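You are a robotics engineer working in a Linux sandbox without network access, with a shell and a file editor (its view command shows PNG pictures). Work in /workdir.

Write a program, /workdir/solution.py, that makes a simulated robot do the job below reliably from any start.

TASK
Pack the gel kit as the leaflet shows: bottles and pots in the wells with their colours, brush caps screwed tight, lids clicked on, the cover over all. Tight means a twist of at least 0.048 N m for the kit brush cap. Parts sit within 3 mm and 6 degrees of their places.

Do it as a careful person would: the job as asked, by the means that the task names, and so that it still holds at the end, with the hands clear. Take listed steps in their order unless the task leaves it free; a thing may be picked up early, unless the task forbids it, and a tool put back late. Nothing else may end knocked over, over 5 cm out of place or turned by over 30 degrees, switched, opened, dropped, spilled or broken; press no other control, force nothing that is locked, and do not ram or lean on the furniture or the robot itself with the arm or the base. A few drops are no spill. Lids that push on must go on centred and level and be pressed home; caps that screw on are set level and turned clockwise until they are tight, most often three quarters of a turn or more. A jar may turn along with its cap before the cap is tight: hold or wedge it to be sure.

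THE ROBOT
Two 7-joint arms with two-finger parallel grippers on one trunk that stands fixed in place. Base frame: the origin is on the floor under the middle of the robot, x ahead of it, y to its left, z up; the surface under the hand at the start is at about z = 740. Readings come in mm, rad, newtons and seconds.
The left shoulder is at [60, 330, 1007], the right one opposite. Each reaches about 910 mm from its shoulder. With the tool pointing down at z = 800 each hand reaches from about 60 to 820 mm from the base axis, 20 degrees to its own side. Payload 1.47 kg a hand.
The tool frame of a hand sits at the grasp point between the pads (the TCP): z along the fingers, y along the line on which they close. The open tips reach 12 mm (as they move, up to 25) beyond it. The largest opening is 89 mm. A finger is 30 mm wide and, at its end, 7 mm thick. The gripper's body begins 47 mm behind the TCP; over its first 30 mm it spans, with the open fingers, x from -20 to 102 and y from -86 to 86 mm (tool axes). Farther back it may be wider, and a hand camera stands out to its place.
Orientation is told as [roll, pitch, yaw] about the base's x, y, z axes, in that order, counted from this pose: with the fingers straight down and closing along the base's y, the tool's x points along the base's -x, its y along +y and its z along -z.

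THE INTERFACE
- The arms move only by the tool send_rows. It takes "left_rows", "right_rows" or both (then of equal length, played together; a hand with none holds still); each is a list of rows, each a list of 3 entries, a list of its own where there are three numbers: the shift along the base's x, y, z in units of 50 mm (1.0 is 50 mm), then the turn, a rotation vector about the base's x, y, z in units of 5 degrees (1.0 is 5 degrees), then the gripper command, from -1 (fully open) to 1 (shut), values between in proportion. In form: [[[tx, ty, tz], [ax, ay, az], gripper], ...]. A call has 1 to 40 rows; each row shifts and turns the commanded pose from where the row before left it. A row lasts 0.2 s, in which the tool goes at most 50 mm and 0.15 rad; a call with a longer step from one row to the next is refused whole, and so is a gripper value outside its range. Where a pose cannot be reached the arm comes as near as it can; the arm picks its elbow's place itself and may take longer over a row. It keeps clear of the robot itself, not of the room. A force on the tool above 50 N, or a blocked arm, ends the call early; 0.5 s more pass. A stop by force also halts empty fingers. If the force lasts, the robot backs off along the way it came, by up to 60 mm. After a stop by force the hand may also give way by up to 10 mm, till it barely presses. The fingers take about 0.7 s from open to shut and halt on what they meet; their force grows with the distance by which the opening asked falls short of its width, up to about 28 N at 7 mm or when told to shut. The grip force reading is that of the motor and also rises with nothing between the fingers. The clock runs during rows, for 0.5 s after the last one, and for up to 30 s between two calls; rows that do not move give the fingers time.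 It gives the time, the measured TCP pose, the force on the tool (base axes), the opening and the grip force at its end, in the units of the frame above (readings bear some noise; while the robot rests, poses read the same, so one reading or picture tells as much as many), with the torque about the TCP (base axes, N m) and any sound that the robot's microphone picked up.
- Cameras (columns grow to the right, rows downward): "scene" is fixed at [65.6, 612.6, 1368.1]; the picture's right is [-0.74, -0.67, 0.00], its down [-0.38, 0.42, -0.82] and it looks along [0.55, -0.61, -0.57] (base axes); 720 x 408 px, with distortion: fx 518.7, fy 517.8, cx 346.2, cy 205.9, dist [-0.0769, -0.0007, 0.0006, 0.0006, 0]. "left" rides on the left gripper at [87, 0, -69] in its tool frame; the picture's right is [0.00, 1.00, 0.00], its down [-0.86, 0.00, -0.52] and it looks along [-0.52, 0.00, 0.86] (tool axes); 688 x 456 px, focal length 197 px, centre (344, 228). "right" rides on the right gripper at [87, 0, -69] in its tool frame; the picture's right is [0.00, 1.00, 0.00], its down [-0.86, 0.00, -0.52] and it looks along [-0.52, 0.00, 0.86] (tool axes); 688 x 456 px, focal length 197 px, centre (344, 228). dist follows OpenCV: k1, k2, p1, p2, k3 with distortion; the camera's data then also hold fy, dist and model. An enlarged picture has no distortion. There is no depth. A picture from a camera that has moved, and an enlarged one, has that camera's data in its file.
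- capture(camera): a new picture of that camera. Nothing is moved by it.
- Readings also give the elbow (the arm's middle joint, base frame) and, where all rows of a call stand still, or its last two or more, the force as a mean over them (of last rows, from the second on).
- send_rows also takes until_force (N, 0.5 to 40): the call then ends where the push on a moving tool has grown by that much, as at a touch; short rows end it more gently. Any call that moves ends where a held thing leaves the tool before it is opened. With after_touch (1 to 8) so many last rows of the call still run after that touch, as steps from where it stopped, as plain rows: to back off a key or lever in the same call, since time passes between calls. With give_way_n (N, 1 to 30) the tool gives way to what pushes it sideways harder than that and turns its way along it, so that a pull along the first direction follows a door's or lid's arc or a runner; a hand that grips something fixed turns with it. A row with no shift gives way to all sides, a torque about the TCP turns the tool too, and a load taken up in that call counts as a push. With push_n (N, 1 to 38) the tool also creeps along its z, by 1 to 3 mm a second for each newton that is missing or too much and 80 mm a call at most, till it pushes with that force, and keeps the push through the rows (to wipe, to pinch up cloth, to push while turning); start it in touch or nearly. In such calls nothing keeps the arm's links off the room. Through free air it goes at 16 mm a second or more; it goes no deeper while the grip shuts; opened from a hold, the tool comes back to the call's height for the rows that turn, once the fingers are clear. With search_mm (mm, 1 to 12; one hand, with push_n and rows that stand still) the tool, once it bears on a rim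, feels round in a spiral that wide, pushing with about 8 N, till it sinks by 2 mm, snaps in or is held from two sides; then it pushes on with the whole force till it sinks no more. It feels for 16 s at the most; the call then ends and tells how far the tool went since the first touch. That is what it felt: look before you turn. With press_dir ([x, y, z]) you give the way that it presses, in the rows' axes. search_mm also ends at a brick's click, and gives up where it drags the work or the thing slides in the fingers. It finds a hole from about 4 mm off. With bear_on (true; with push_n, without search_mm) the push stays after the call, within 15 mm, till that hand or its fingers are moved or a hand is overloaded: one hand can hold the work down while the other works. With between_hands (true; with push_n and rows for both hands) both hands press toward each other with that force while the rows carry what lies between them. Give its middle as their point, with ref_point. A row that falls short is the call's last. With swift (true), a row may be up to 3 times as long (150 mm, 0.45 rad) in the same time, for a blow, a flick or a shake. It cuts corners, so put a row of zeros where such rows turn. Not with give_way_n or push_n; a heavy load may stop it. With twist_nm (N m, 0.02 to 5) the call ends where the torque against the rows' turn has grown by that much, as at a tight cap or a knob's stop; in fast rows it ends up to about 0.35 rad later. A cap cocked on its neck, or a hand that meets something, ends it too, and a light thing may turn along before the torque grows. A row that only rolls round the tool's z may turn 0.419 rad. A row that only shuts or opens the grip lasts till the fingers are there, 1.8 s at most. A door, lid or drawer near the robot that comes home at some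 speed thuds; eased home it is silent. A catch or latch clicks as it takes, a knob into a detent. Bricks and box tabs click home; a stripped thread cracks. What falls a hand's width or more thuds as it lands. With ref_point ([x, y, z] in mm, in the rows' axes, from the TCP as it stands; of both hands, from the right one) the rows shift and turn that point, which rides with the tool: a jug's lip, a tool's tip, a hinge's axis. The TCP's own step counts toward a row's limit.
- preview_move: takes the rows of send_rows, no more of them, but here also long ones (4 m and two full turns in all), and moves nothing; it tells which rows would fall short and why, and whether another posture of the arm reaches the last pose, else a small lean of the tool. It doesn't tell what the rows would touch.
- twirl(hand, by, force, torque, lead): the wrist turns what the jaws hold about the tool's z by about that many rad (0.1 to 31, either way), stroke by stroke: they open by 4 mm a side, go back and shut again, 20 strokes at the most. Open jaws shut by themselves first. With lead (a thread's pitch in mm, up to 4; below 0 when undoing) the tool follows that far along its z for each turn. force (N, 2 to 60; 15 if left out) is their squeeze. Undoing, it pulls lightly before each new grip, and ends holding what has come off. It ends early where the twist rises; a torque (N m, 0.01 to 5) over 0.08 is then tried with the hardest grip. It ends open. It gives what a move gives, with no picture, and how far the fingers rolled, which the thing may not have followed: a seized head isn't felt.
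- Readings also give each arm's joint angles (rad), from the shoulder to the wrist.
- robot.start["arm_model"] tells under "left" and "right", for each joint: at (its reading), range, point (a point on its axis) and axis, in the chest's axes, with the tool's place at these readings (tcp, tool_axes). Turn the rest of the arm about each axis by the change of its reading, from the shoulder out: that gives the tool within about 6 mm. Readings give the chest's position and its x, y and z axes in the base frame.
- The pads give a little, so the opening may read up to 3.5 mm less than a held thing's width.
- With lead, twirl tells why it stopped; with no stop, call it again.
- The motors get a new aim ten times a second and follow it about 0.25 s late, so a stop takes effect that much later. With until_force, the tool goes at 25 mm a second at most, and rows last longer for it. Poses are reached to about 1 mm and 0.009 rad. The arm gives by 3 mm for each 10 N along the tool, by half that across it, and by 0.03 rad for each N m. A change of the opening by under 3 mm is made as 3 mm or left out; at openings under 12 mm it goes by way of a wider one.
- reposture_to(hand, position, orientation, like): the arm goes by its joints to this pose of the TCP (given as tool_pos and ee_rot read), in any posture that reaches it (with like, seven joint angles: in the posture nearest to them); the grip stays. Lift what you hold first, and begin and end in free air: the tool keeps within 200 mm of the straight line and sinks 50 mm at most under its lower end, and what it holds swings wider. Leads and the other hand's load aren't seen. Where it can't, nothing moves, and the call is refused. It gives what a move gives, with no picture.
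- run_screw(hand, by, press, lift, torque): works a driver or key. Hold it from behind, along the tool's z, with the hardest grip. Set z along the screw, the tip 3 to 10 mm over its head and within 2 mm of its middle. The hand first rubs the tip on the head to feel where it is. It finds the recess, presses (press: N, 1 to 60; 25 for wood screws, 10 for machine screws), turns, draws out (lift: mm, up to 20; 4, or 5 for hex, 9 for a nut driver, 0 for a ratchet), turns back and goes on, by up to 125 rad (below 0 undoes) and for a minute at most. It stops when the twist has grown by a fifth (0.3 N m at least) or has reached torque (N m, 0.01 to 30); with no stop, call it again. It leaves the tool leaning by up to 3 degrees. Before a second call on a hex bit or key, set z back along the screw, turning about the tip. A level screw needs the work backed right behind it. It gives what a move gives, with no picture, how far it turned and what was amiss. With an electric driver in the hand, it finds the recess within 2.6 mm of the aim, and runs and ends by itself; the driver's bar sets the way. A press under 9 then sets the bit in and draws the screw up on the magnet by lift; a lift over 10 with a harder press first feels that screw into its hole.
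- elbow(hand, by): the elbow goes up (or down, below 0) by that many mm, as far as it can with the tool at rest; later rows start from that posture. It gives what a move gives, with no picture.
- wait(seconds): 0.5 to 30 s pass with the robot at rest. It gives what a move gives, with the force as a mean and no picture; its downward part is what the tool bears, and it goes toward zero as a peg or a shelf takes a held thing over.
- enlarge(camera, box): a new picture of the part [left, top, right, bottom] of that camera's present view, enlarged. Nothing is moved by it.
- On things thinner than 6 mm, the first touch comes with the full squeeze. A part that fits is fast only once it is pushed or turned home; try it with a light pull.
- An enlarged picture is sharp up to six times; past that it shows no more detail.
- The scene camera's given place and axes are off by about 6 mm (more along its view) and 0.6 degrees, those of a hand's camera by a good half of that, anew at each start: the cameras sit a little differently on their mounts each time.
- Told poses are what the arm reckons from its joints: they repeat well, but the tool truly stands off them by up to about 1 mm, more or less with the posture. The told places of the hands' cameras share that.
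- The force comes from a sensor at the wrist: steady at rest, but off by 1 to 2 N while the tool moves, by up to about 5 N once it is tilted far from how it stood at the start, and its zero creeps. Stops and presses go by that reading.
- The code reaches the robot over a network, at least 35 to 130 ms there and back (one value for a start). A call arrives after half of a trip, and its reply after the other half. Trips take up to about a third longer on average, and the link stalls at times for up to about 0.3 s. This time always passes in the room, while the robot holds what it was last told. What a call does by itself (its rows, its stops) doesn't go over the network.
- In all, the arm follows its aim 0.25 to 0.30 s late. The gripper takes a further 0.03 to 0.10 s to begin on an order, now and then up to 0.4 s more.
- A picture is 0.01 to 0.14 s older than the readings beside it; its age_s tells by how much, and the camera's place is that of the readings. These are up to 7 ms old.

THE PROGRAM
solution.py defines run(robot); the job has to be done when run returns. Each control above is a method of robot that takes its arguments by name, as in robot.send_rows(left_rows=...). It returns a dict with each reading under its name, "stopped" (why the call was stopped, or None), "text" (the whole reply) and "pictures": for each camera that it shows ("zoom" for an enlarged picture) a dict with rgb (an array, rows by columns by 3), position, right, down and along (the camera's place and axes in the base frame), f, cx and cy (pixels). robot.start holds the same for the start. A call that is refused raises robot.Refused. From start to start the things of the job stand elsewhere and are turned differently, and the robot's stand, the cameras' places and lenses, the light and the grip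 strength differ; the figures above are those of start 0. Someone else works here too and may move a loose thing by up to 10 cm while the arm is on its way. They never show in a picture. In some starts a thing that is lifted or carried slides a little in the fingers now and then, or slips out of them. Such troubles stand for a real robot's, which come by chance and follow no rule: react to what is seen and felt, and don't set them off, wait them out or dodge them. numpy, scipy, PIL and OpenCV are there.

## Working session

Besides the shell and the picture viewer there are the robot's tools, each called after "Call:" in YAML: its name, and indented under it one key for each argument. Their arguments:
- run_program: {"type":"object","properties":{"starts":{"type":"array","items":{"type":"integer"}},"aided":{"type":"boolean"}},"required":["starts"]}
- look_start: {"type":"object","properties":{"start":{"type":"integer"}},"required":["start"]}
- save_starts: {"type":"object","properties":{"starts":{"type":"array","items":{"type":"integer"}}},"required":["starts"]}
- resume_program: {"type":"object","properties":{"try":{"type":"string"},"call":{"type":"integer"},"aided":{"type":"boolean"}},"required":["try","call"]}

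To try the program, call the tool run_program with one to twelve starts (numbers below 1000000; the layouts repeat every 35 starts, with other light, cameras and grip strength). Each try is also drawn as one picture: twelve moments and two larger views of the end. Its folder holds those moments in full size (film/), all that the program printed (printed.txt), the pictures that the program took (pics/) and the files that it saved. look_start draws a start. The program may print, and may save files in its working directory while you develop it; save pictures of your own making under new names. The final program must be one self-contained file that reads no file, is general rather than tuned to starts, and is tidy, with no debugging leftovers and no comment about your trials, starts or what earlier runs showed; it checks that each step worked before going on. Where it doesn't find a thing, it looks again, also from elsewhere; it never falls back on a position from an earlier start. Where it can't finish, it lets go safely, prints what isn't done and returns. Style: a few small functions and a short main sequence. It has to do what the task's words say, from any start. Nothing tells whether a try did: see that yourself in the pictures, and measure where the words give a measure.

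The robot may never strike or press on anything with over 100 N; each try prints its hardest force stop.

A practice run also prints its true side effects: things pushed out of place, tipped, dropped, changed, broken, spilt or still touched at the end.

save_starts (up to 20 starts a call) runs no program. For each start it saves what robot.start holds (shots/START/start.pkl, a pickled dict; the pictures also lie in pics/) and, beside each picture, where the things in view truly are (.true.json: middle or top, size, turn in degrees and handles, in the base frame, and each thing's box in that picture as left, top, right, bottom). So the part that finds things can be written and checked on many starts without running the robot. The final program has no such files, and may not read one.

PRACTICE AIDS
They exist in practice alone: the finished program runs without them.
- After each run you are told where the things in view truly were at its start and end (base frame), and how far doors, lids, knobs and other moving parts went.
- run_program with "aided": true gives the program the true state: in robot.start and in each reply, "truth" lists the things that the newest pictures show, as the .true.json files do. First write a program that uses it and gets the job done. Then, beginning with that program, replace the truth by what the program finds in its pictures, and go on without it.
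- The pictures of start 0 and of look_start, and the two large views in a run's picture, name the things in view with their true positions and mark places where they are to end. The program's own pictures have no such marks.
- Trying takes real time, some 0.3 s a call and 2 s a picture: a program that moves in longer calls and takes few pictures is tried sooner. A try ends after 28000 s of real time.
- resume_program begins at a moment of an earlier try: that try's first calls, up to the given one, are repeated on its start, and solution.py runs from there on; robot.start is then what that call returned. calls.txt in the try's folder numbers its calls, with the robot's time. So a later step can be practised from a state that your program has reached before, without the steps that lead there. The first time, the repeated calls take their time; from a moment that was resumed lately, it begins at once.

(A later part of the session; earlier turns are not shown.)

```bash
cd /workdir; wc -l src/*.py; cat src/a_geometry.py src/b_kit.py src/c_vision.py
```

```text
  136 src/a_geometry.py
  163 src/b_kit.py
  235 src/c_vision.py
  168 src/d_hands.py
  117 src/e_routes.py
  264 src/f_find.py
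  203 src/g_plan.py
  318 src/h_job.py
 1604 total
"""Packs the gel kit with two arms, using the hand cameras and the wrist force sensors.

Lengths are in mm and angles in degrees. A pose is a 4 x 4 matrix in the base frame.
"""
from collections import Counter
from contextlib import suppress
from copy import copy
from dataclasses import dataclass, field, replace
from functools import lru_cache
from itertools import chain, islice, product

import cv2
import numpy as np
from numpy.linalg import inv, norm
from scipy.spatial.transform import Rotation

TABLE = 740.0
WELL_FLOOR = 12.0
TRAY_TOP = 26.6


class Setback(Exception):
    """A step did not work out and has to be planned anew."""


# ---------------------------------------------------------------- poses

def pose(at=(0, 0, 0), roll=0.0, pitch=0.0, yaw=0.0):
    (a, b, c), (d, e, f) = (wave(np.radians([roll, pitch, yaw])) for wave in (np.cos, np.sin))
    return np.array([[c * b, c * e * d - f * a, c * e * a + f * d, at[0]],
                     [f * b, f * e * d + c * a, f * e * a - c * d, at[1]],
                     [-e, b * d, b * a, at[2]],
                     [0, 0, 0, 1]])


def apply(frame, points):
    return np.asarray(points, float) @ frame[:3, :3].T + frame[:3, 3]


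def shifted(frame, by):
    return pose(by) @ frame


def raised(frame, by):
    return shifted(frame, (0, 0, by))


def moved(frame, by, turn):
    """The frame shifted, and turned about its own origin by a rotation vector in base axes."""
    result = shifted(frame, by)
    result[:3, :3] = cv2.Rodrigues(np.radians(np.asarray(turn, float)))[0] @ frame[:3, :3]
    return result


def difference(start, end):
    """The shift and the rotation vector that lead from one pose to another."""
    turn = Rotation.from_matrix(end[:3, :3] @ start[:3, :3].T).as_rotvec(degrees=True)
    return end[:3, 3] - start[:3, 3], turn


def first(option):
    return option[0]


def heading(vector):
    return np.degrees(np.arctan2(vector[1], vector[0]))


def grid(*axes):
    return np.stack(np.meshgrid(*axes, indexing="ij"), -1).reshape(-1, len(axes)).astype(float)


def spaced(low, high, step):
    return np.linspace(low, high, int(np.ceil((high - low) / step)) + 1)


# ---------------------------------------------------------------- shapes

def ring(length, width, radius, z, centre=(0, 0)):
    """The corners of a level rectangle with rounded corners, counter-clockwise."""
    steps = 9 if radius > 6 else 4
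    angle = np.radians(grid([0, 90, 180, 270], np.linspace(0, 90, steps)))
    quarter = np.sign([np.cos(angle[:, 0] + 0.8), np.sin(angle[:, 0] + 0.8)]).T
    flat = quarter * [length / 2 - radius, width / 2 - radius] + centre
    flat += radius * np.c_[np.cos(angle.sum(1)), np.sin(angle.sum(1))]
    return np.c_[flat, np.full(len(flat), z)]


def walk(loop, step):
    """Evenly spaced points along a closed line, and its direction at each."""
    legs = np.roll(loop, -1, 0) - loop
    lengths = norm(legs, axis=1)
    ends = np.cumsum(lengths)
    marks = np.arange(step / 2, ends[-1], step)
    leg = np.searchsorted(ends, marks)
    ways = legs[leg] / lengths[leg, None]
    return loop[leg] + ways * (marks - ends[leg] + lengths[leg])[:, None], ways


class Prism:
    """An upright prism with rounded corners and bevelled rims; a cylinder is one too."""

    def __init__(self, length, width, radius, bottom, top, bevel=0.0, top_bevel=0.0, centre=(0, 0)):
        self.middle = np.array([*centre, (bottom + top) / 2])
        self.half = np.array([length, width, top - bottom]) / 2
        self.radius = radius
        levels = [(bevel, bottom), (0, bottom + bevel), (0, top - top_bevel), (top_bevel, top)]
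        rings = [ring(length - 2 * inset, width - 2 * inset, max(radius - inset, 0), z, centre) for inset, z in levels]
        self.corners = np.unique(np.vstack(rings).round(3), axis=0)
        self.wall, self.face = rings[1], rings[3]

    def distance(self, points):
        """How far each point lies outside; negative inside."""
        out = np.abs(points - self.middle) - self.half
        x, y = out[..., 0] + self.radius, out[..., 1] + self.radius
        side = np.hypot(x.clip(0), y.clip(0)) + np.maximum(x, y).clip(None, 0) - self.radius
        return np.hypot(side.clip(0), out[..., 2].clip(0)) + np.maximum(side, out[..., 2]).clip(None, 0)

    def blocks(self, points, eye):
        """Whether the box around the prism stands between each point and the eye."""
        ways = eye - points + 1e-9
        near, far = ((self.middle + side * self.half - points) / ways for side in (-1, 1))
        return np.minimum(near, far).max(1).clip(0.005) < np.maximum(near, far).min(1).clip(None, 1)

    def skin(self):
        """Points spread over the surface."""
        step = max(4.0, norm(self.half) / 14)
        low, high = self.middle - self.half, self.middle + self.half
        rim = walk(self.wall, step)[0]
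        sides = [np.c_[rim[:, :2], np.full(len(rim), z)] for z in spaced(low[2], high[2], step)]
        ends = grid(spaced(low[0], high[0], step), spaced(low[1], high[1], step), [low[2], high[2]])
        return np.vstack(sides + [ends[self.distance(ends) < 0.1]])


def cylinder(diameter, *rest):
    return Prism(diameter, diameter, diameter / 2, *rest)


# ---------------------------------------------------------------- the kit

@dataclass(eq=False)
class Grip:
    """Where the pads may hold a part, in its own frame.

    The tips stay by the margin above the ledge, a height on the part; the width gives a little when squeezed.
    The fingers open by the spare width, and the part sits at least so far aside from the pads' middle.
    """
    axis: np.ndarray
    width: float
    middle: tuple
    half: tuple
    cost: float = 0.0
    ledge: float = 0.0
    margin: float = 2.4
    give: float = 3.6
    skews: tuple = (0,)
    spare: float = 12.0
    aside: float = 0.0


@dataclass(eq=False)
class Kind:
    """A shape, the ways it can rest (each with the span of yaw that looks different), its symmetries and grips."""
    pieces: list
    stances: list
    twins: list = field(default_factory=list)
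    grips: list = field(default_factory=list)
    unseen: list = field(default_factory=list)
    rims: list = field(default_factory=list)
    fineness: int = 11

    def __post_init__(self):
        self.skin = np.vstack([piece.skin() for piece in self.pieces + self.unseen])
        self.size = norm(self.pieces[0].half)

    def foot(self, where):
        """The height of the lowest point in that pose."""
        return (where[..., 2, :3] @ self.skin.T).min(-1) + where[..., 2, 3]


@dataclass(eq=False)
class Thing:
    kind: Kind
    colour: str
    pose: np.ndarray = None
    seat: "Seat" = None
    label_known: bool = False

    @property
    def sort(self):
        return self.kind, self.colour

    @property
    def middle(self):
        return apply(self.pose, self.kind.pieces[0].middle)


@dataclass(eq=False)
class Seat:
    """A place in the tray's frame; a part sinks by the depth to get there, and may stop short by the play.

    A part that is set on its edge to be toppled is dragged so far toward its underside.
    """
    name: str
    kind: Kind
    colour: str
    pose: np.ndarray
    depth: float = TRAY_TOP - WELL_FLOOR
    play: float = 7.0
    drag: float = 0.0

    @property
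    def sort(self):
        return self.kind, self.colour

    def filled(self, tray):
        """A part as it would sit here."""
        return Thing(self.kind, self.colour, tray.pose @ self.pose, self)


def turns(count):
    return [pose(yaw=360 * step / count) for step in range(count)]


def grips(count, *spec, **options):
    return [Grip(turn[:3, 1], *spec, **options) for turn in turns(count)]


def lying(height):
    return pose((0, 0, height), pitch=90)


def inverted(height):
    return pose((0, 0, height), pitch=180)


UPRIGHT = pose()
BOTTLE = Kind([Prism(25.7, 25.7, 5, 0, 29.7, 0.6, 1.3), cylinder(11.2, 29.7, 40)],
              [(UPRIGHT, 90), (lying(13), 360)], turns(1), grips(4, 26, (0, 0, 19), (6, 6, 8)),
              rims=[ring(8.2, 8.2, 4.1, 39.3), ring(24.6, 24.6, 4.5, 29.5)])
CAP = Kind([cylinder(17.1, 0, 34, 0, 0.8), cylinder(4.4, -14, 0), cylinder(4.8, -25, -14, 1.2)],
           [(lying(8.6), 360), (inverted(34), 0)], turns(24),
           grips(24, 17.1, (0, 0, 19), (2, 2, 13), skews=(0, -20, 20, -40, 40)))
POT = Kind([cylinder(31.8, 0, 24, 1, 1), cylinder(27.8, 24, 30, 0, 1)],
           [(UPRIGHT, 0), (lying(15.9), 360), (inverted(30), 0)], turns(24), grips(24, 31.8, (0, 0, 17), (2, 2, 6.5)))
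LID = Kind([cylinder(34, 0, 11, 0, 1)],
           [(UPRIGHT, 0), (lying(17), 360), (inverted(11), 0)], turns(24), grips(24, 34, (0, 0, 5), (2, 2, 5)))
BLOCK = Kind([Prism(24, 24, 1, -27.3, 27.3)], [(pose((0, 0, 27.3)), 90), (lying(12), 180)],
             [turn @ flip for turn in turns(4) for flip in (UPRIGHT, inverted(0))],
             grips(4, 24, (0, 0, 0), (6, 6, 25), give=6.8))
BOARD = Kind([Prism(80, 26, 5.5, -2, 2)],
             [(pose((0, 0, height), roll=roll), 180) for height, roll in ((17, 90), (13, 90), (2, 0), (14, 0))],
             [turn @ flip for turn in turns(2) for flip in (UPRIGHT, inverted(0))],
             [Grip(np.array([0, 0, side]), 4, (0, 0, 0), (9, 12, 0), give=2.5) for side in (1, -1)]
             + [Grip(np.array([side, 0, 0]), 78, (0, edge, 0), (0, 3, 1.5), cost=6, margin=0.6, give=6.5)
                for side, edge in product((1, -1), (5, -5))], fineness=32)
COVER = Kind([Prism(50, 12, 2, 76, 92, 0, 1)], [(UPRIGHT, 180)], turns(2),
             grips(2, 12, (0, 0, 84), (12, 0, 7), ledge=76)
             + [Grip(np.array([side, 0, 0]), 50, (0, 0, 84), (0, 4, 7), cost=4, ledge=76) for side in (1, -1)],
             [Prism(204, 134, 0, 0, 76)])
RACK = Kind([Prism(212, 40, 3, 0, 12)], [(UPRIGHT, 180)])
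REST = Kind([Prism(170, 44, 3, 0, 32)], [(UPRIGHT, 180)])
LEAFLET = Kind([Prism(297, 420, 0, -2, 0, centre=(148.5, 0))], [(pose((0, 0, 2), pitch=-60), 360)],
               unseen=[Prism(170, 420, 0, -130, -2, centre=(85, 0))])
TRAY = Kind([Prism(126, 196, 5, WELL_FLOOR, TRAY_TOP)], [(UPRIGHT, 360)], unseen=[Prism(140, 210, 5, 0, WELL_FLOOR)])

BOTTLE_WELLS = {"red": (40, 72), "pink": (40, 24), "purple": (40, -24), "teal": (40, -72)}
POT_WELLS = {"gold": (-6, 72), "silver": (-6, 24), "blue": (-6, -24)}
BLOCK_WELL = (-6, -72)
SLOTS = {"left": (-48, 47), "right": (-48, -47)}
WELLS = [Prism(*size, WELL_FLOOR, TRAY_TOP, centre=at) for size, places in (
    ((27.3, 27.3, 0), BOTTLE_WELLS.values()), ((33.2, 33.2, 16.6), POT_WELLS.values()),
    ((25.4, 25.4, 0), [BLOCK_WELL]), ((5.3, 81.4, 0), SLOTS.values())) for at in places]
HOLES = [well.face for well in WELLS]
TRAY_EDGES = [np.vstack(part) for part in zip(*(walk(loop, 4) for loop in HOLES + [TRAY.pieces[0].face[::-1]]))]

BOTTLE_SEATS = [Seat(f"{colour} bottle", BOTTLE, colour, pose((*at, WELL_FLOOR))) for colour, at in BOTTLE_WELLS.items()]
CAP_SEATS = [Seat(f"cap on the {colour} bottle", CAP, "white", pose((*at, 46.5)), 31, 2.6)
             for colour, at in BOTTLE_WELLS.items()]
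POT_SEATS = [Seat(f"{colour} pot", POT, colour, pose((*at, WELL_FLOOR))) for colour, at in POT_WELLS.items()]
LID_SEATS = [Seat(f"lid on the {colour} pot", LID, "black", pose((*at, 36.5)), 6, 3.8) for colour, at in POT_WELLS.items()]
TOOL_SEATS = [Seat(f"{side} emery board", BOARD, "rose", pose((*at, WELL_FLOOR + 13), roll=90, yaw=90))
              for side, at in SLOTS.items()] + [Seat("buffing block", BLOCK, "peach", pose((*BLOCK_WELL, WELL_FLOOR + 27.3)))]
COVER_SEATS = [Seat("cover", COVER, "gold", pose((0, 0, WELL_FLOOR), yaw=90))]
SEATS = BOTTLE_SEATS + CAP_SEATS + POT_SEATS + LID_SEATS + TOOL_SEATS + COVER_SEATS
FIXTURES = [(RACK, "wood"), (REST, "wood")]
MATES = [{RACK, BOARD}, {BOTTLE, CAP}, {POT, LID}]

# Each colour is a stretch of (log red/green, log blue/green), counted from the tray's top, and a tolerance.
COLOURS = {
    "red": ((0.8, 0.12), (2.2, 0.2), 0.16), "pink": ((0.42, 0.26), (0.66, 0.37), 0.07),
    "purple": ((0.29, 0.54), (0.52, 1.05), 0.12), "teal": ((-0.4, 0.12), (-1.9, 0.14), 0.12),
    "blue": ((-0.2, 0.57), (-0.7, 0.86), 0.15), "gold": ((0.2, -0.45), (0.21, -1.1), 0.12),
    "peach": ((0.15, -0.06), (0.28, -0.13), 0.045), "wood": ((0.16, -0.22), (0.24, -0.31), 0.06),
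    "rose": ((0.24, 0.2), (0.33, 0.19), 0.05), "paper": ((-0.04, 0.06), (0.02, 0.05), 0.05),
    "silver": ((-0.07, 0.15), (0.01, 0.13), 0.045), "white": ((-0.06, 0.13), (0.02, 0.07), 0.05),
    "black": ((-0.06, 0.14), (0.02, 0.12), 0.055), "ivory": ((-0.01, -0.01), (0.01, 0.01), 0.05),
}
BRIGHTNESS = {"black": (-9, -0.45), "silver": (-0.8, 9), "white": (-0.5, 9), "paper": (-0.6, 9)}


# ---------------------------------------------------------------- pictures

class View:
    """One picture, the camera that took it, and the solids that may hide things in it."""

    def __init__(self, picture, mount_error=np.eye(4), white=(0, 0), solids=()):
        axes = np.c_[picture["right"], picture["down"], picture["along"]]
        self.told = pose(picture["position"])
        self.told[:3, :3] = Rotation.from_matrix(axes).as_matrix()
        self.camera = self.told @ mount_error
        self.eye = self.camera[:3, 3]
        self.focal, self.centre = picture["f"], np.array([picture["cx"], picture["cy"]]) - 0.5
        self.image = cv2.GaussianBlur(picture["rgb"].astype("f4"), (0, 0), 1.0)
        self.white, self.solids, self.maps = white, list(solids), {}

    def pixels(self, points):
        local = apply(inv(self.camera), points)
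        return local[..., :2] / local[..., 2:].clip(1) * self.focal + self.centre

    def point_at(self, pixel, z):
        ray = self.camera[:3, :3] @ np.append((pixel - self.centre) / self.focal, 1)
        return self.eye + ray * (z - self.eye[2]) / min(ray[2], -0.05)

    def scale(self, point):
        """Pixels per mm at that point."""
        return self.focal / max(apply(inv(self.camera), point)[2], 20)

    def shows(self, points, solids=()):
        pixels = self.pixels(points)
        seen = ((pixels > 3) & (pixels < np.array(self.image.shape[1::-1]) - 4)).all(1)
        for frame, prism in self.solids + list(solids) if seen.any() else ():
            back = inv(frame)
            seen &= ~prism.blocks(apply(back, points), apply(back, self.eye))
        return seen

    def tint(self):
        """Per pixel of the halved picture: log red/green, log blue/green and log brightness against the usual one."""
        if "tint" not in self.maps:
            red, green, blue = np.log(self.image[::2, ::2] + 4).transpose(2, 0, 1)
            light = (red + green + blue) / 3
            self.maps["tint"] = red - green, blue - green, light - np.percentile(light[::2, ::2], 60)
        return self.maps["tint"]

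    def likeness(self, colour):
        """Per pixel of the halved picture, from 0 to 1, how well it has that colour."""
        if colour not in self.maps:
            start, end, tolerance = COLOURS[colour]
            red, blue, light = self.tint()
            red, blue = red - float(self.white[0] + start[0]), blue - float(self.white[1] + start[1])
            x, y = end[0] - start[0], end[1] - start[1]
            along = ((red * x + blue * y) / (x * x + y * y)).clip(0, 1)
            darkest, lightest = BRIGHTNESS.get(colour, (-9, 9))
            miss = np.hypot(red - along * x, blue - along * y) / tolerance + abs(light - light.clip(darkest, lightest)) * 5
            self.maps[colour] = 1 / (1 + miss ** 4)
        return self.maps[colour]

    def edges(self, level):
        """Per pixel of the picture shrunk by 2 ** level and for eight directions, from 0 to 255, how clear an edge it is."""
        if level not in self.maps:
            small = cv2.resize(self.image, None, fx=0.5 ** level, fy=0.5 ** level, interpolation=cv2.INTER_AREA)
            small = np.log(cv2.GaussianBlur(small, (0, 0), 0.6) + 25)
            small += 1.5 * (small - small.mean(2, keepdims=True))
            right, down = (cv2.Sobel(small, -1, x, 1 - x, scale=1 / 8) for x in (1, 0))
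            across = np.stack([norm(right * float(np.cos(a)) + down * float(np.sin(a)), axis=2)
                               for a in np.arange(8) * np.pi / 8], -1)
            across = (across - np.roll(across, 4, 2)).clip(0)
            across = (across - cv2.GaussianBlur(across, (0, 0), 3)).clip(0)
            self.maps[level] = (255 * cv2.GaussianBlur(np.tanh(across / 0.02), (0, 0), 0.7)).astype("u1")
        return self.maps[level]

    def overlook(self, loops):
        """Blanks the edges along these closed lines."""
        for level in range(5):
            lines = [((self.pixels(loop) + 0.5) / 2 ** level * 16 - 8).astype("i4") for loop in loops]
            mask = np.ones(self.edges(level).shape[:2], "u1")
            self.edges(level)[:] *= cv2.polylines(mask, lines, True, 0, max(7 >> level, 3), shift=4)[..., None]


def sample(image, pixels):
    pixels = np.atleast_2d(pixels).astype("f4").reshape(len(pixels), -1, 2)
    return cv2.remap(image, pixels, None, cv2.INTER_LINEAR, borderMode=cv2.BORDER_REPLICATE)


def solids_of(things):
    return [(thing.pose, piece) for thing in things for piece in thing.kind.pieces]


def outline(view, kind, where):
    """Points, in the thing's own frame, on the edges that the view should show, and the edges' directions."""
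    if kind is TRAY:
        return TRAY_EDGES
    eye, found = apply(inv(where), view.eye), []
    loops = [piece.corners[cv2.convexHull(view.pixels(apply(where, piece.corners)).astype("f4"), returnPoints=False)[:, 0]]
             for piece in kind.pieces]
    for loop in loops + [rim for rim in kind.rims if eye[2] > rim[0, 2] + 10]:
        points, ways = walk(loop, kind.size / kind.fineness)
        free = np.ones(len(points), bool)
        for piece in kind.pieces:
            if piece.distance(loop).max() > 0.1:
                free &= ~piece.blocks(points, eye)
        found.append((points[free], ways[free]))
    return [np.vstack(part) for part in zip(*found)]


def normals(view, where, points, ways):
    along = view.pixels(apply(where, points + 0.1 * ways)) - view.pixels(apply(where, points))
    return along[:, ::-1] * [-1, 1] / (norm(along, axis=1, keepdims=True) + 1e-9)


def search(views, thing, guesses, reach, step, solids=(), plane=np.eye(3)[:2]):
    """Slides each guessed pose about in the plane. Gives the best match of outline and colour: (score, pose)."""
    kind, best = thing.kind, (0.0, guesses[0])
    offsets = grid(*[np.arange(-(reach // step), reach // step + 1) * step] * len(plane)) @ plane
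    body = kind.pieces[0]
    for guess in guesses:
        total, weight = np.zeros(len(offsets)), 0.4
        for view in views:
            points, ways = outline(view, kind, guess)
            seen = view.shows(apply(guess, points), solids)
            if seen.mean() < 0.4:
                continue
            points, ways = points[seen], ways[seen]
            normal = normals(view, guess, points, ways)
            direction = np.rint(np.arctan2(normal[:, 1], normal[:, 0]) * 8 / np.pi).astype(int) % 8
            level = int(np.clip(np.rint(np.log2(step * view.scale(guess[:3, 3]) / 1.7)), 0, 4))
            edges = view.edges(level)
            at = ((view.pixels(apply(guess, points) + offsets[:, None]) + 0.5) / 2 ** level).astype(int)
            at = at.clip(0, np.array(edges.shape[1::-1]) - 1)
            rarity = (np.bincount(direction)[direction] + len(direction) / 16) ** -0.5
            edge = edges[at[..., 1], at[..., 0], direction] @ (rarity / rarity.sum() / 255)
            rim = points[body.distance(points) < 0.1][::2] - body.middle
            inner, outer = (sample(view.likeness(thing.colour), view.pixels(
                apply(guess, body.middle + np.vstack([rim * share for share in shares] + [[0, 0, 0]])) + offsets[:, None]
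            ) / 2).mean(1) for shares in ((0.4, 0.8), (1.35,)))
            total += seen.mean() * edge * (0.25 + 0.75 * (inner * 1.3).clip(0, 1)) * (1 - 0.5 * outer)
            weight += seen.mean()
        if total.max() / weight > best[0]:
            best = total.max() / weight, shifted(guess, offsets[total.argmax()])
    return best


def match_edges(view, kind, where, reach, solids):
    """The outline's points that have an edge nearby, that edge's pixels and normals, and how many were looked for."""
    points, ways = outline(view, kind, where)
    seen = view.shows(apply(where, points), solids)
    points, ways = points[seen], ways[seen]
    if not len(points):
        return points, points[:, :2], points[:, :2], 0
    pixels, normal = view.pixels(apply(where, points)), normals(view, where, points, ways)
    steps = np.arange(-reach - 1.5, reach + 1.6, 0.5)
    lines = pixels[:, None] + steps[:, None] * normal[:, None]
    profile = sum(sample(view.image, lines + side * normal[:, None, ::-1] * [1, -1]) for side in (-2, 0, 2)) / 3
    slope = profile[:, 2:] - profile[:, :-2]
    slope = slope.sum(2).clip(0) / 1.7 if kind is TRAY else norm(slope, axis=2)
    before, here, after, steps = slope[:, :-2], slope[:, 1:-1], slope[:, 2:], steps[2:-2]
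    merit = (here >= after) * (here > before) * (here > 1.5) * np.sqrt(here) * np.exp(-0.5 * (steps / reach) ** 2)
    pick = np.arange(len(points)), merit.argmax(1)
    offset = steps[pick[1]] + 0.25 * (before - after)[pick] / (before - 2 * here + after)[pick].clip(None, -1e-6)
    found = merit[pick] > 0
    return points[found], (pixels + offset[:, None] * normal)[found], normal[found], len(points)


def refine(views, kind, place, spread, reach, solids=()):
    """Fits the parameters of place(view, parameters), a pose, so that the outline lies on the pictures' edges.

    The spread tells how far from zero each is expected, the reach how many pixels off an edge may be.
    Gives the parameters and the share of the outline that found its edge.
    """
    spread, values = np.array(spread, float), np.zeros(len(spread))
    for span in [*np.geomspace(max(reach, 3), 2.5, 3 + int(reach / 5)), 2.5]:
        matches = [match_edges(view, kind, place(view, values), span, solids) for view in views]

        def misses(trial):
            return np.concatenate([((view.pixels(apply(place(view, trial), points)) - hits) * normal).sum(1)
                                   for view, (points, hits, normal, _) in zip(views, matches)])

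        miss = misses(values)
        slopes = np.stack([misses(values + nudge) - miss for nudge in 0.01 * np.eye(len(values))], 1) / 0.01
        change = np.zeros(len(values))
        for _ in range(5):
            weighted = slopes.T * 0.2 / (1 + ((miss + slopes @ change) / (span / 2.5)) ** 2) ** 2
            change = -np.linalg.solve(weighted @ slopes + np.diag(spread ** -2), weighted @ miss + values / spread ** 2)
        values = values + change
    return values, (abs(misses(values)) < 1.5).sum() / max(sum(match[3] for match in matches), 15)


def adjust(views, kind, guess, spread, reach, solids=(), axes=np.eye(3)):
    """Refines a pose by shifts along and turns about the given axes; the reach is in mm. Gives (share, pose)."""
    centre = pose(kind.pieces[0].middle)

    def place(_, values):
        return moved(guess @ centre, axes @ values[:3], axes @ values[3:]) @ inv(centre)

    reach *= max(view.scale(guess[:3, 3]) for view in views)
    values, share = refine(views, kind, place, np.clip(spread, 1e-3, None), reach, solids)
    return share, place(None, values)


def spot_tray(view, step=3):
    """The tray's rough pose, by matching its pattern of wells with the picture seen from above: (score, pose)."""
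    def detail(image):
        return cv2.GaussianBlur(image, (0, 0), 0.7) - cv2.GaussianBlur(image, (0, 0), 4)

    places = grid(np.arange(150, 1000, step), np.arange(-500, 500, step), [TABLE + TRAY_TOP])
    places = places.reshape(len(np.unique(places[:, 0])), -1, 3)
    above = detail(np.log(sample(view.image[..., 1], view.pixels(places)) + 15))
    best, half = (0.0, None), 114 // step
    for yaw in range(-180, 180, 4):
        pattern = np.full((2 * half + 1,) * 2, 0.6, "f4")
        for loop, shade in [(TRAY.unseen[0].face, 0), (TRAY.pieces[0].face, 1)] + [(hole, 0.2) for hole in HOLES]:
            corners = (apply(pose(yaw=yaw), loop)[:, 1::-1] / step + half) * 16
            cv2.fillConvexPoly(pattern, corners.astype("i4"), shade, shift=4)
        _, score, _, (column, row) = cv2.minMaxLoc(cv2.matchTemplate(above, detail(pattern), cv2.TM_CCOEFF_NORMED))
        if score > best[0]:
            best = score, pose((*places[row + half, column + half, :2], TABLE), yaw=yaw)
    return best


def blobs(views, thing, z):
    """Places at that height where the pictures show a patch of the thing's colour, the clearest first."""
    found = []
    for view in views:
        size = np.sort(thing.kind.pieces[0].half)[1:].mean() * view.scale(view.point_at(view.centre, z)) / 4
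        likeness = cv2.resize(view.likeness(thing.colour), None, fx=0.5, fy=0.5, interpolation=cv2.INTER_AREA)
        patch = cv2.GaussianBlur(likeness, (0, 0), 0.6 * size) - 0.7 * cv2.GaussianBlur(likeness, (0, 0), 1.5 * size)
        peaks = (patch == cv2.dilate(patch, np.ones((5, 5)))) & (patch > 0.05)
        found += [(patch[row, column], view.point_at(np.array([column, row]) * 4 + 1.5, z))
                  for row, column in np.argwhere(peaks)]
    places = []
    for _, place in sorted(found, key=lambda blob: -blob[0]):
        if all(norm(place - other) > 0.5 * thing.kind.size for other in places):
            places.append(place)
    return places
```

```bash
cd /workdir; cat src/d_hands.py src/e_routes.py
```

```text
# ---------------------------------------------------------------- the hands

DOWN = pose(pitch=180)
MOUNT = pose((86.62, 0, -69.97), pitch=-31.1) @ pose(yaw=90)
WIDE_OPEN = 88.7
HOME_JOINTS = [-0.45, -1.07, -0.15, 2.75, 0.0, 1.13, -0.5]
UPPER_ARM, FOREARM, WRIST_OFFSET, WRIST_HEIGHT = 297.7, 351.1, 76, 247
HAND_BODY = [Prism(50, 86, 5, -80, -47), Prism(86, 96, 30, -220, -77), Prism(34, 56, 3, -128, -62, centre=(-41, 0)),
             Prism(49, 40, 3, -103, -52, centre=(86.5, 0)), Prism(90, 40, 3, -135, -80, centre=(65, 0)),
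             cylinder(242, -295, -200)]


def tool_pose(at, pitch, yaw):
    """The hand pointing down; a positive pitch lifts the camera's side."""
    return pose(at, 0, pitch, yaw) @ DOWN


def fingertip(opening):
    """How far the tips stand beyond the TCP."""
    return np.sqrt(55 ** 2 - (opening / 2 - 9) ** 2) - 29.6


@lru_cache(None)
def fingers(opening):
    """The pads, the fingers behind them and their links."""
    tip, inner = fingertip(opening), min(opening, 34) / 2
    parts = [(30, opening / 2, opening / 2 + 7.5, tip - 20, tip), (30, opening / 2, opening / 2 + 14, tip - 48, tip - 20),
             (24, inner, opening / 2 + 42, -100, tip - 48)]
    return [Prism(width, far - near, 0, back, front, centre=(0, side * (near + far) / 2))
            for width, near, far, back, front in parts for side in (1, -1)]


class Hand:
    """One arm with its gripper and camera. The load is the thing it holds, the hold that thing's pose in the tool frame."""

    def __init__(self, robot, side):
        self.robot, self.side, self.sign = robot, side, 1 if side == "left" else -1
        self.shoulder = np.array([60, 330 * self.sign, 1007.0])
        self.home = tool_pose((300, 450 * self.sign, 1020), 20, 180)
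        self.opening, self.heard = WIDE_OPEN, ""
        self.load, self.hold = None, None
        self.mount_error, self.bias, self.white, self.awkward = np.eye(4), np.zeros(3), (0, 0), []
        self.read(robot.start)

    def read(self, reply):
        told = {name: reply[f"{self.side}_{name}"] for name in ("tool_pos", "ee_rot", "finger_gap", "joint angles")}
        self.pose = pose(told["tool_pos"] + self.bias, *np.degrees(told["ee_rot"])) @ DOWN
        self.gap, self.joints = told["finger_gap"], np.array(told["joint angles"])
        self.force, self.torque = (np.array(reply[f"{self.side}_{name}"]) for name in ("force", "torque"))
        self.heard += "".join(line for line in reply.get("text", "").splitlines() if line.startswith("heard"))

    def bearing(self, point):
        return heading((point - self.shoulder).T)

    def angles(self, tool):
        """Roll, pitch and yaw, the yaw on the turn of the wrist that has the camera pointing away from the shoulder."""
        x, y, z = (tool[..., 2, :3] * [-1, 1, -1]).T
        bearing = self.bearing(tool[..., :3, 3])
        return heading((z, y)), heading((np.hypot(y, z), -x)), bearing + (heading(-tool[..., :3, 0].T) - bearing) % 360

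    def wrist(self, tool):
        """The wrist's place, counted from the shoulder."""
        along = tool[..., :3, 2]
        back = tool[..., :3, 3] - WRIST_HEIGHT * along - self.shoulder
        across = back - (back * along).sum(-1, keepdims=True) * along
        return back - WRIST_OFFSET * across / (norm(across, axis=-1, keepdims=True) + 1e-6)

    def slack(self, tool):
        """How much farther the arm could stretch."""
        return UPPER_ARM + FOREARM - norm(self.wrist(tool), axis=-1)

    def bend(self, tool):
        """From 0 to 1, how far the tool is from the forearm's line and from the side where the wrist flips over."""
        wrist, (x, y, z) = self.wrist(tool).T, tool[..., :3, 2].T
        span, yaw = norm(wrist, axis=0), np.radians(heading(wrist))
        at_wrist = np.arccos(np.clip((FOREARM ** 2 + span ** 2 - UPPER_ARM ** 2) / (2 * FOREARM * span), -1, 1))
        droop = at_wrist - np.arcsin(wrist[2] / span) + np.radians(13)
        ahead, aside = x * np.cos(yaw) + y * np.sin(yaw), y * np.cos(yaw) - x * np.sin(yaw)
        return np.hypot(aside, np.minimum(ahead * np.sin(droop) + z * np.cos(droop), 0))

    def strain(self, tool):
        """How uneasy a pose, or each of a stack of poses, is for this arm; infinite where it can't be taken."""
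        roll, pitch, yaw = self.angles(tool)
        place, slack = tool[..., :3, 3], self.slack(tool)
        twist = yaw - self.bearing(place) - 180
        possible = (8 < slack) & (slack < 480) & (abs(twist) < 145) & (abs(roll) < 15) & (-42 < pitch) & (pitch < 72)
        across = -place[..., 1] * self.sign
        tight = [(slack - 380) / 30, (35 - slack) / 15, across / 120, (across - 190) / 20, (0.45 - self.bend(tool)) * 7]
        failed = sum((norm(place - other[:3, 3], axis=-1) < 90) & (norm((tool - other)[..., :3, :3], axis=(-2, -1)) < 0.6)
                     for other in self.awkward)
        ease = (twist / 100) ** 4 + abs(twist) / 200 + abs(pitch) / 20 + np.maximum(tight, 0).sum(0) + 3 * failed
        return ease + np.where(possible, 0, np.inf)

    def drawn_in(self, tool):
        """The pose brought toward the shoulder as far as the arm's reach demands."""
        inward = (self.shoulder - tool[:3, 3]) * [1, 1, 0]
        for _ in range(5):
            tool = shifted(tool, inward / norm(inward) * max(7 - self.slack(tool), 0))
        return tool

    def path(self, *stops):
        """Poses close enough for rows, from the first stop through the others."""
        marks = [np.r_[tool[:3, 3], self.angles(tool)] for tool in stops]
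        poses = [stops[0]]
        for start, end in zip(marks, marks[1:]):
            count = int(max(norm((end - start)[:3]) / 28, norm((end - start)[3:]) / 7)) + 1
            poses += [pose(mark[:3], *mark[3:]) @ DOWN for mark in np.linspace(start, end, count + 1)[1:]]
        return poses

    def rows(self, path):
        steps = [difference(start, end) for start, end in zip(path, path[1:])]
        return {f"{self.side}_rows": [[(by / 50).tolist(), (turn / 5).tolist(), float(1 - 2 * self.opening / WIDE_OPEN)]
                                      for by, turn in steps]}

    def can_follow(self, path):
        sparse = path[:-1:len(path) // 40 + 1] + path[-1:]
        return "fall short" not in self.robot.preview_move(**self.rows(sparse))["text"]

    def follow(self, path, **guard):
        """Moves along the path; tells whether it got to the end without being stopped."""
        for start in range(0, len(path) - 1, 40):
            reply = self.robot.send_rows(**self.rows(path[start:start + 41]), **guard)
            self.read(reply)
            if self.load and self.gap < self.opening + 1.2:
                self.load = None
                raise Setback("the part slipped out of the fingers")
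            if reply["stopped"]:
                return False
        return True

    def go(self, *stops):
        if not self.follow(self.path(self.pose, *stops)):
            raise Setback("the hand was stopped on its way")

    def lower(self, by, step=2.0, force=3.0):
        """Goes straight down until it touches something; tells whether it did."""
        return not self.follow([raised(self.pose, -depth) for depth in spaced(0, max(by, 0), step)], until_force=force)

    def push(self, rest, step):
        """Goes down by a small step, yielding to what pushes sideways. Gives the upward force beyond the one at rest."""
        x, y, _ = self.force - rest
        self.follow([self.pose, shifted(self.pose, (0.22 * x, 0.22 * y, -step))])
        return self.force[2] - rest[2]

    def grip(self, opening):
        self.load, self.opening = None, float(np.clip(opening, 0, WIDE_OPEN))
        self.follow([self.pose] * 2)

    def unwind(self):
        """Rolls the wrist away from its stop."""
        way = np.sign(self.robot.start["arm_model"][self.side]["axis"][6][2])
        self.follow([self.pose @ pose(yaw=yaw) for yaw in np.linspace(0, 0.8 * way * np.degrees(self.joints[6]), 21)])

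    def view(self, target, half):
        """An enlarged picture that reaches about that far above and below the target."""
        whole = self.robot.start["pictures"][self.side]
        size = np.array(whole["rgb"].shape[1::-1])
        x, y, depth = apply(inv(self.pose @ MOUNT @ self.mount_error), target)
        reach = np.clip(half * whole["f"] / max(depth, 20), size[1] / 12, size[1] / 2) * size / size[1]
        middle = np.clip(np.array([x, y]) / max(depth, 20) * whole["f"] + size / 2, reach, size - reach)
        box = [int(edge) for edge in np.rint(np.r_[middle - reach, middle + reach])]
        view = View(self.robot.enlarge(camera=self.side, box=box)["pictures"]["zoom"], self.mount_error, self.white)
        self.bias += 0.4 * difference(self.pose, view.told @ inv(MOUNT))[0]
        self.pose = view.told @ inv(MOUNT)
        view.solids = [(self.pose, piece) for piece in fingers(round(self.gap))]
        return view


# ---------------------------------------------------------------- getting about

CRUISE = TABLE + 110
MARGIN = 2.0


class Bench:
    """The hands and all that is known to stand on the table."""

    def __init__(self, robot):
        self.hands = [Hand(robot, "left"), Hand(robot, "right")]
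        self.tray, self.leaflet = Thing(TRAY, "ivory"), Thing(LEAFLET, "paper")
        self.parts, self.done, self.screwed, self.sweeps = [], [], Counter(), 0
        self.area = None

    def things(self, *others):
        """All whose place is known, apart from the given ones."""
        return [thing for thing in [self.tray, self.leaflet, *self.parts] if thing.pose is not None and thing not in others]

    def obstacles(self, *others):
        return np.vstack([np.zeros((0, 3))] + [apply(thing.pose, thing.kind.skin) for thing in self.things(*others)])

    def move_tray(self, to):
        for part in self.parts:
            if part.seat:
                part.pose = to @ inv(self.tray.pose) @ part.pose
        self.tray.pose = to

    def floor(self, point):
        """The height of the tray's top or of the table at that place."""
        level = apply(inv(self.tray.pose), point) * [1, 1, 0] + TRAY.pieces[0].middle
        return TABLE + TRAY_TOP * (TRAY.pieces[0].distance(level) < 0)


def clearance(obstacles, frame, pieces):
    """The least distance from the pieces, set in that frame, to the obstacles and the table."""
    near = apply(inv(frame), obstacles[norm(obstacles - frame[:3, 3], axis=1) < 340])
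    return min(min(piece.distance(near).min(initial=99), apply(frame, piece.corners)[:, 2].min() - TABLE + 1)
               for piece in pieces)


def hand_clearance(obstacles, tool, opening):
    return clearance(obstacles, tool, fingers(round(opening)) + HAND_BODY)


def route(bench, hand, goal):
    """A free path to the goal: up, across and down again, drawn back toward the robot where need be."""
    obstacles = bench.obstacles(hand.load)
    carried = hand.load.kind.pieces + hand.load.kind.unseen if hand.load else []
    hanging = norm(apply(hand.hold, hand.load.kind.skin)[:, 2:], axis=1).max() if hand.load else 30

    def room(tool):
        return min([hand_clearance(obstacles, tool, hand.gap)] + [clearance(obstacles, tool @ hand.hold, [piece]) for piece in carried])

    least = min(8, room(hand.pose) - 1, room(goal) - 1)
    for back, higher in product((0, 100, 200), (0, 60, 140)):
        tops = [raised(tool, max(CRUISE + hanging + higher - tool[2, 3], 0)) for tool in (hand.pose, goal)]
        detour = [shifted(top, (-np.clip(top[0, 3] - 300, 0, back), 0, 0)) for top in tops if back]
        path = [hand.pose] + [hand.drawn_in(tool) for tool in hand.path(hand.pose, tops[0], *detour, tops[1], goal)[1:-1]] + [goal]
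        if all(room(tool) > least for tool in path):
            return path
    raise Setback("there is no free way for the hand")


def park(bench, hand):
    """Takes the empty hand to its home at the side, and sets the arm's joints right if they have wandered."""
    if norm(hand.pose - hand.home) > 10:
        hand.follow(route(bench, hand, hand.home))
    if abs(hand.joints - HOME_JOINTS).max() > 1.1:
        with suppress(hand.robot.Refused):
            hand.read(hand.robot.reposture_to(hand=hand.side, position=hand.home[:3, 3].tolist(), like=HOME_JOINTS,
                                              orientation=[0, np.radians(20), np.pi]))


def travel(bench, hand, goal, *onward):
    """Takes the hand to the goal, if it can go on from there through the other poses. The other hand stands aside."""
    park(bench, bench.hands[hand is bench.hands[0]])
    later = [hand.drawn_in(tool) for tool in hand.path(goal, *onward)[1:]]
    path = route(bench, hand, goal)
    reachable = hand.can_follow(path + later)
    if not reachable and not hand.load:
        park(bench, hand)
        path = route(bench, hand, goal)
        reachable = hand.can_follow(path + later)
    if not (reachable and hand.follow(path) and norm(hand.pose - goal) < 6):
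        hand.awkward += [goal, *onward[-1:]]
        raise Setback("the arm can't get there")


def easiest(bench, options, opening):
    """Of the options (hand, tool pose, cost), the easiest one that has room: (hand, tool pose)."""
    obstacles = bench.obstacles()
    for cost, hand, tool in sorted(((cost + hand.strain(tool), hand, tool) for hand, tool, cost in options), key=first):
        if cost < np.inf and hand_clearance(obstacles, tool, opening) > MARGIN:
            return hand, tool
    raise Setback("no hand has room there")


def look(bench, hands, target, eyes, half, twist=0):
    """A picture of the target, from the easiest of the eyes (counted from the target) or from as near to one as can be."""
    def options():
        for hand, eye, back, pitch, turn in product(hands, eyes, range(0, 300, 60), range(0, 51, 10), range(-90, 91, 30)):
            bearing = hand.bearing(target)
            tool = tool_pose((0, 0, 0), pitch, bearing + 180 + turn)
            tool[:3, 3] = target + eye - back * pose(yaw=bearing)[:3, 0] - apply(tool, MOUNT[:3, 3])
            x, y, depth = apply(inv(tool @ MOUNT), target)
            askew = np.hypot(heading((depth, x)) / 2, heading((depth, y)) + 16) / max(35 - heading((depth, half)), 6)
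            if askew < 1.7:
                yield hand, tool, 1.5 * askew ** 2 + back / 25 + abs(turn - twist) / 30

    hand, tool = easiest(bench, options(), WIDE_OPEN)
    travel(bench, hand, tool)
    if hand.opening < WIDE_OPEN:
        hand.grip(WIDE_OPEN)
    return hand.view(target, half)
```

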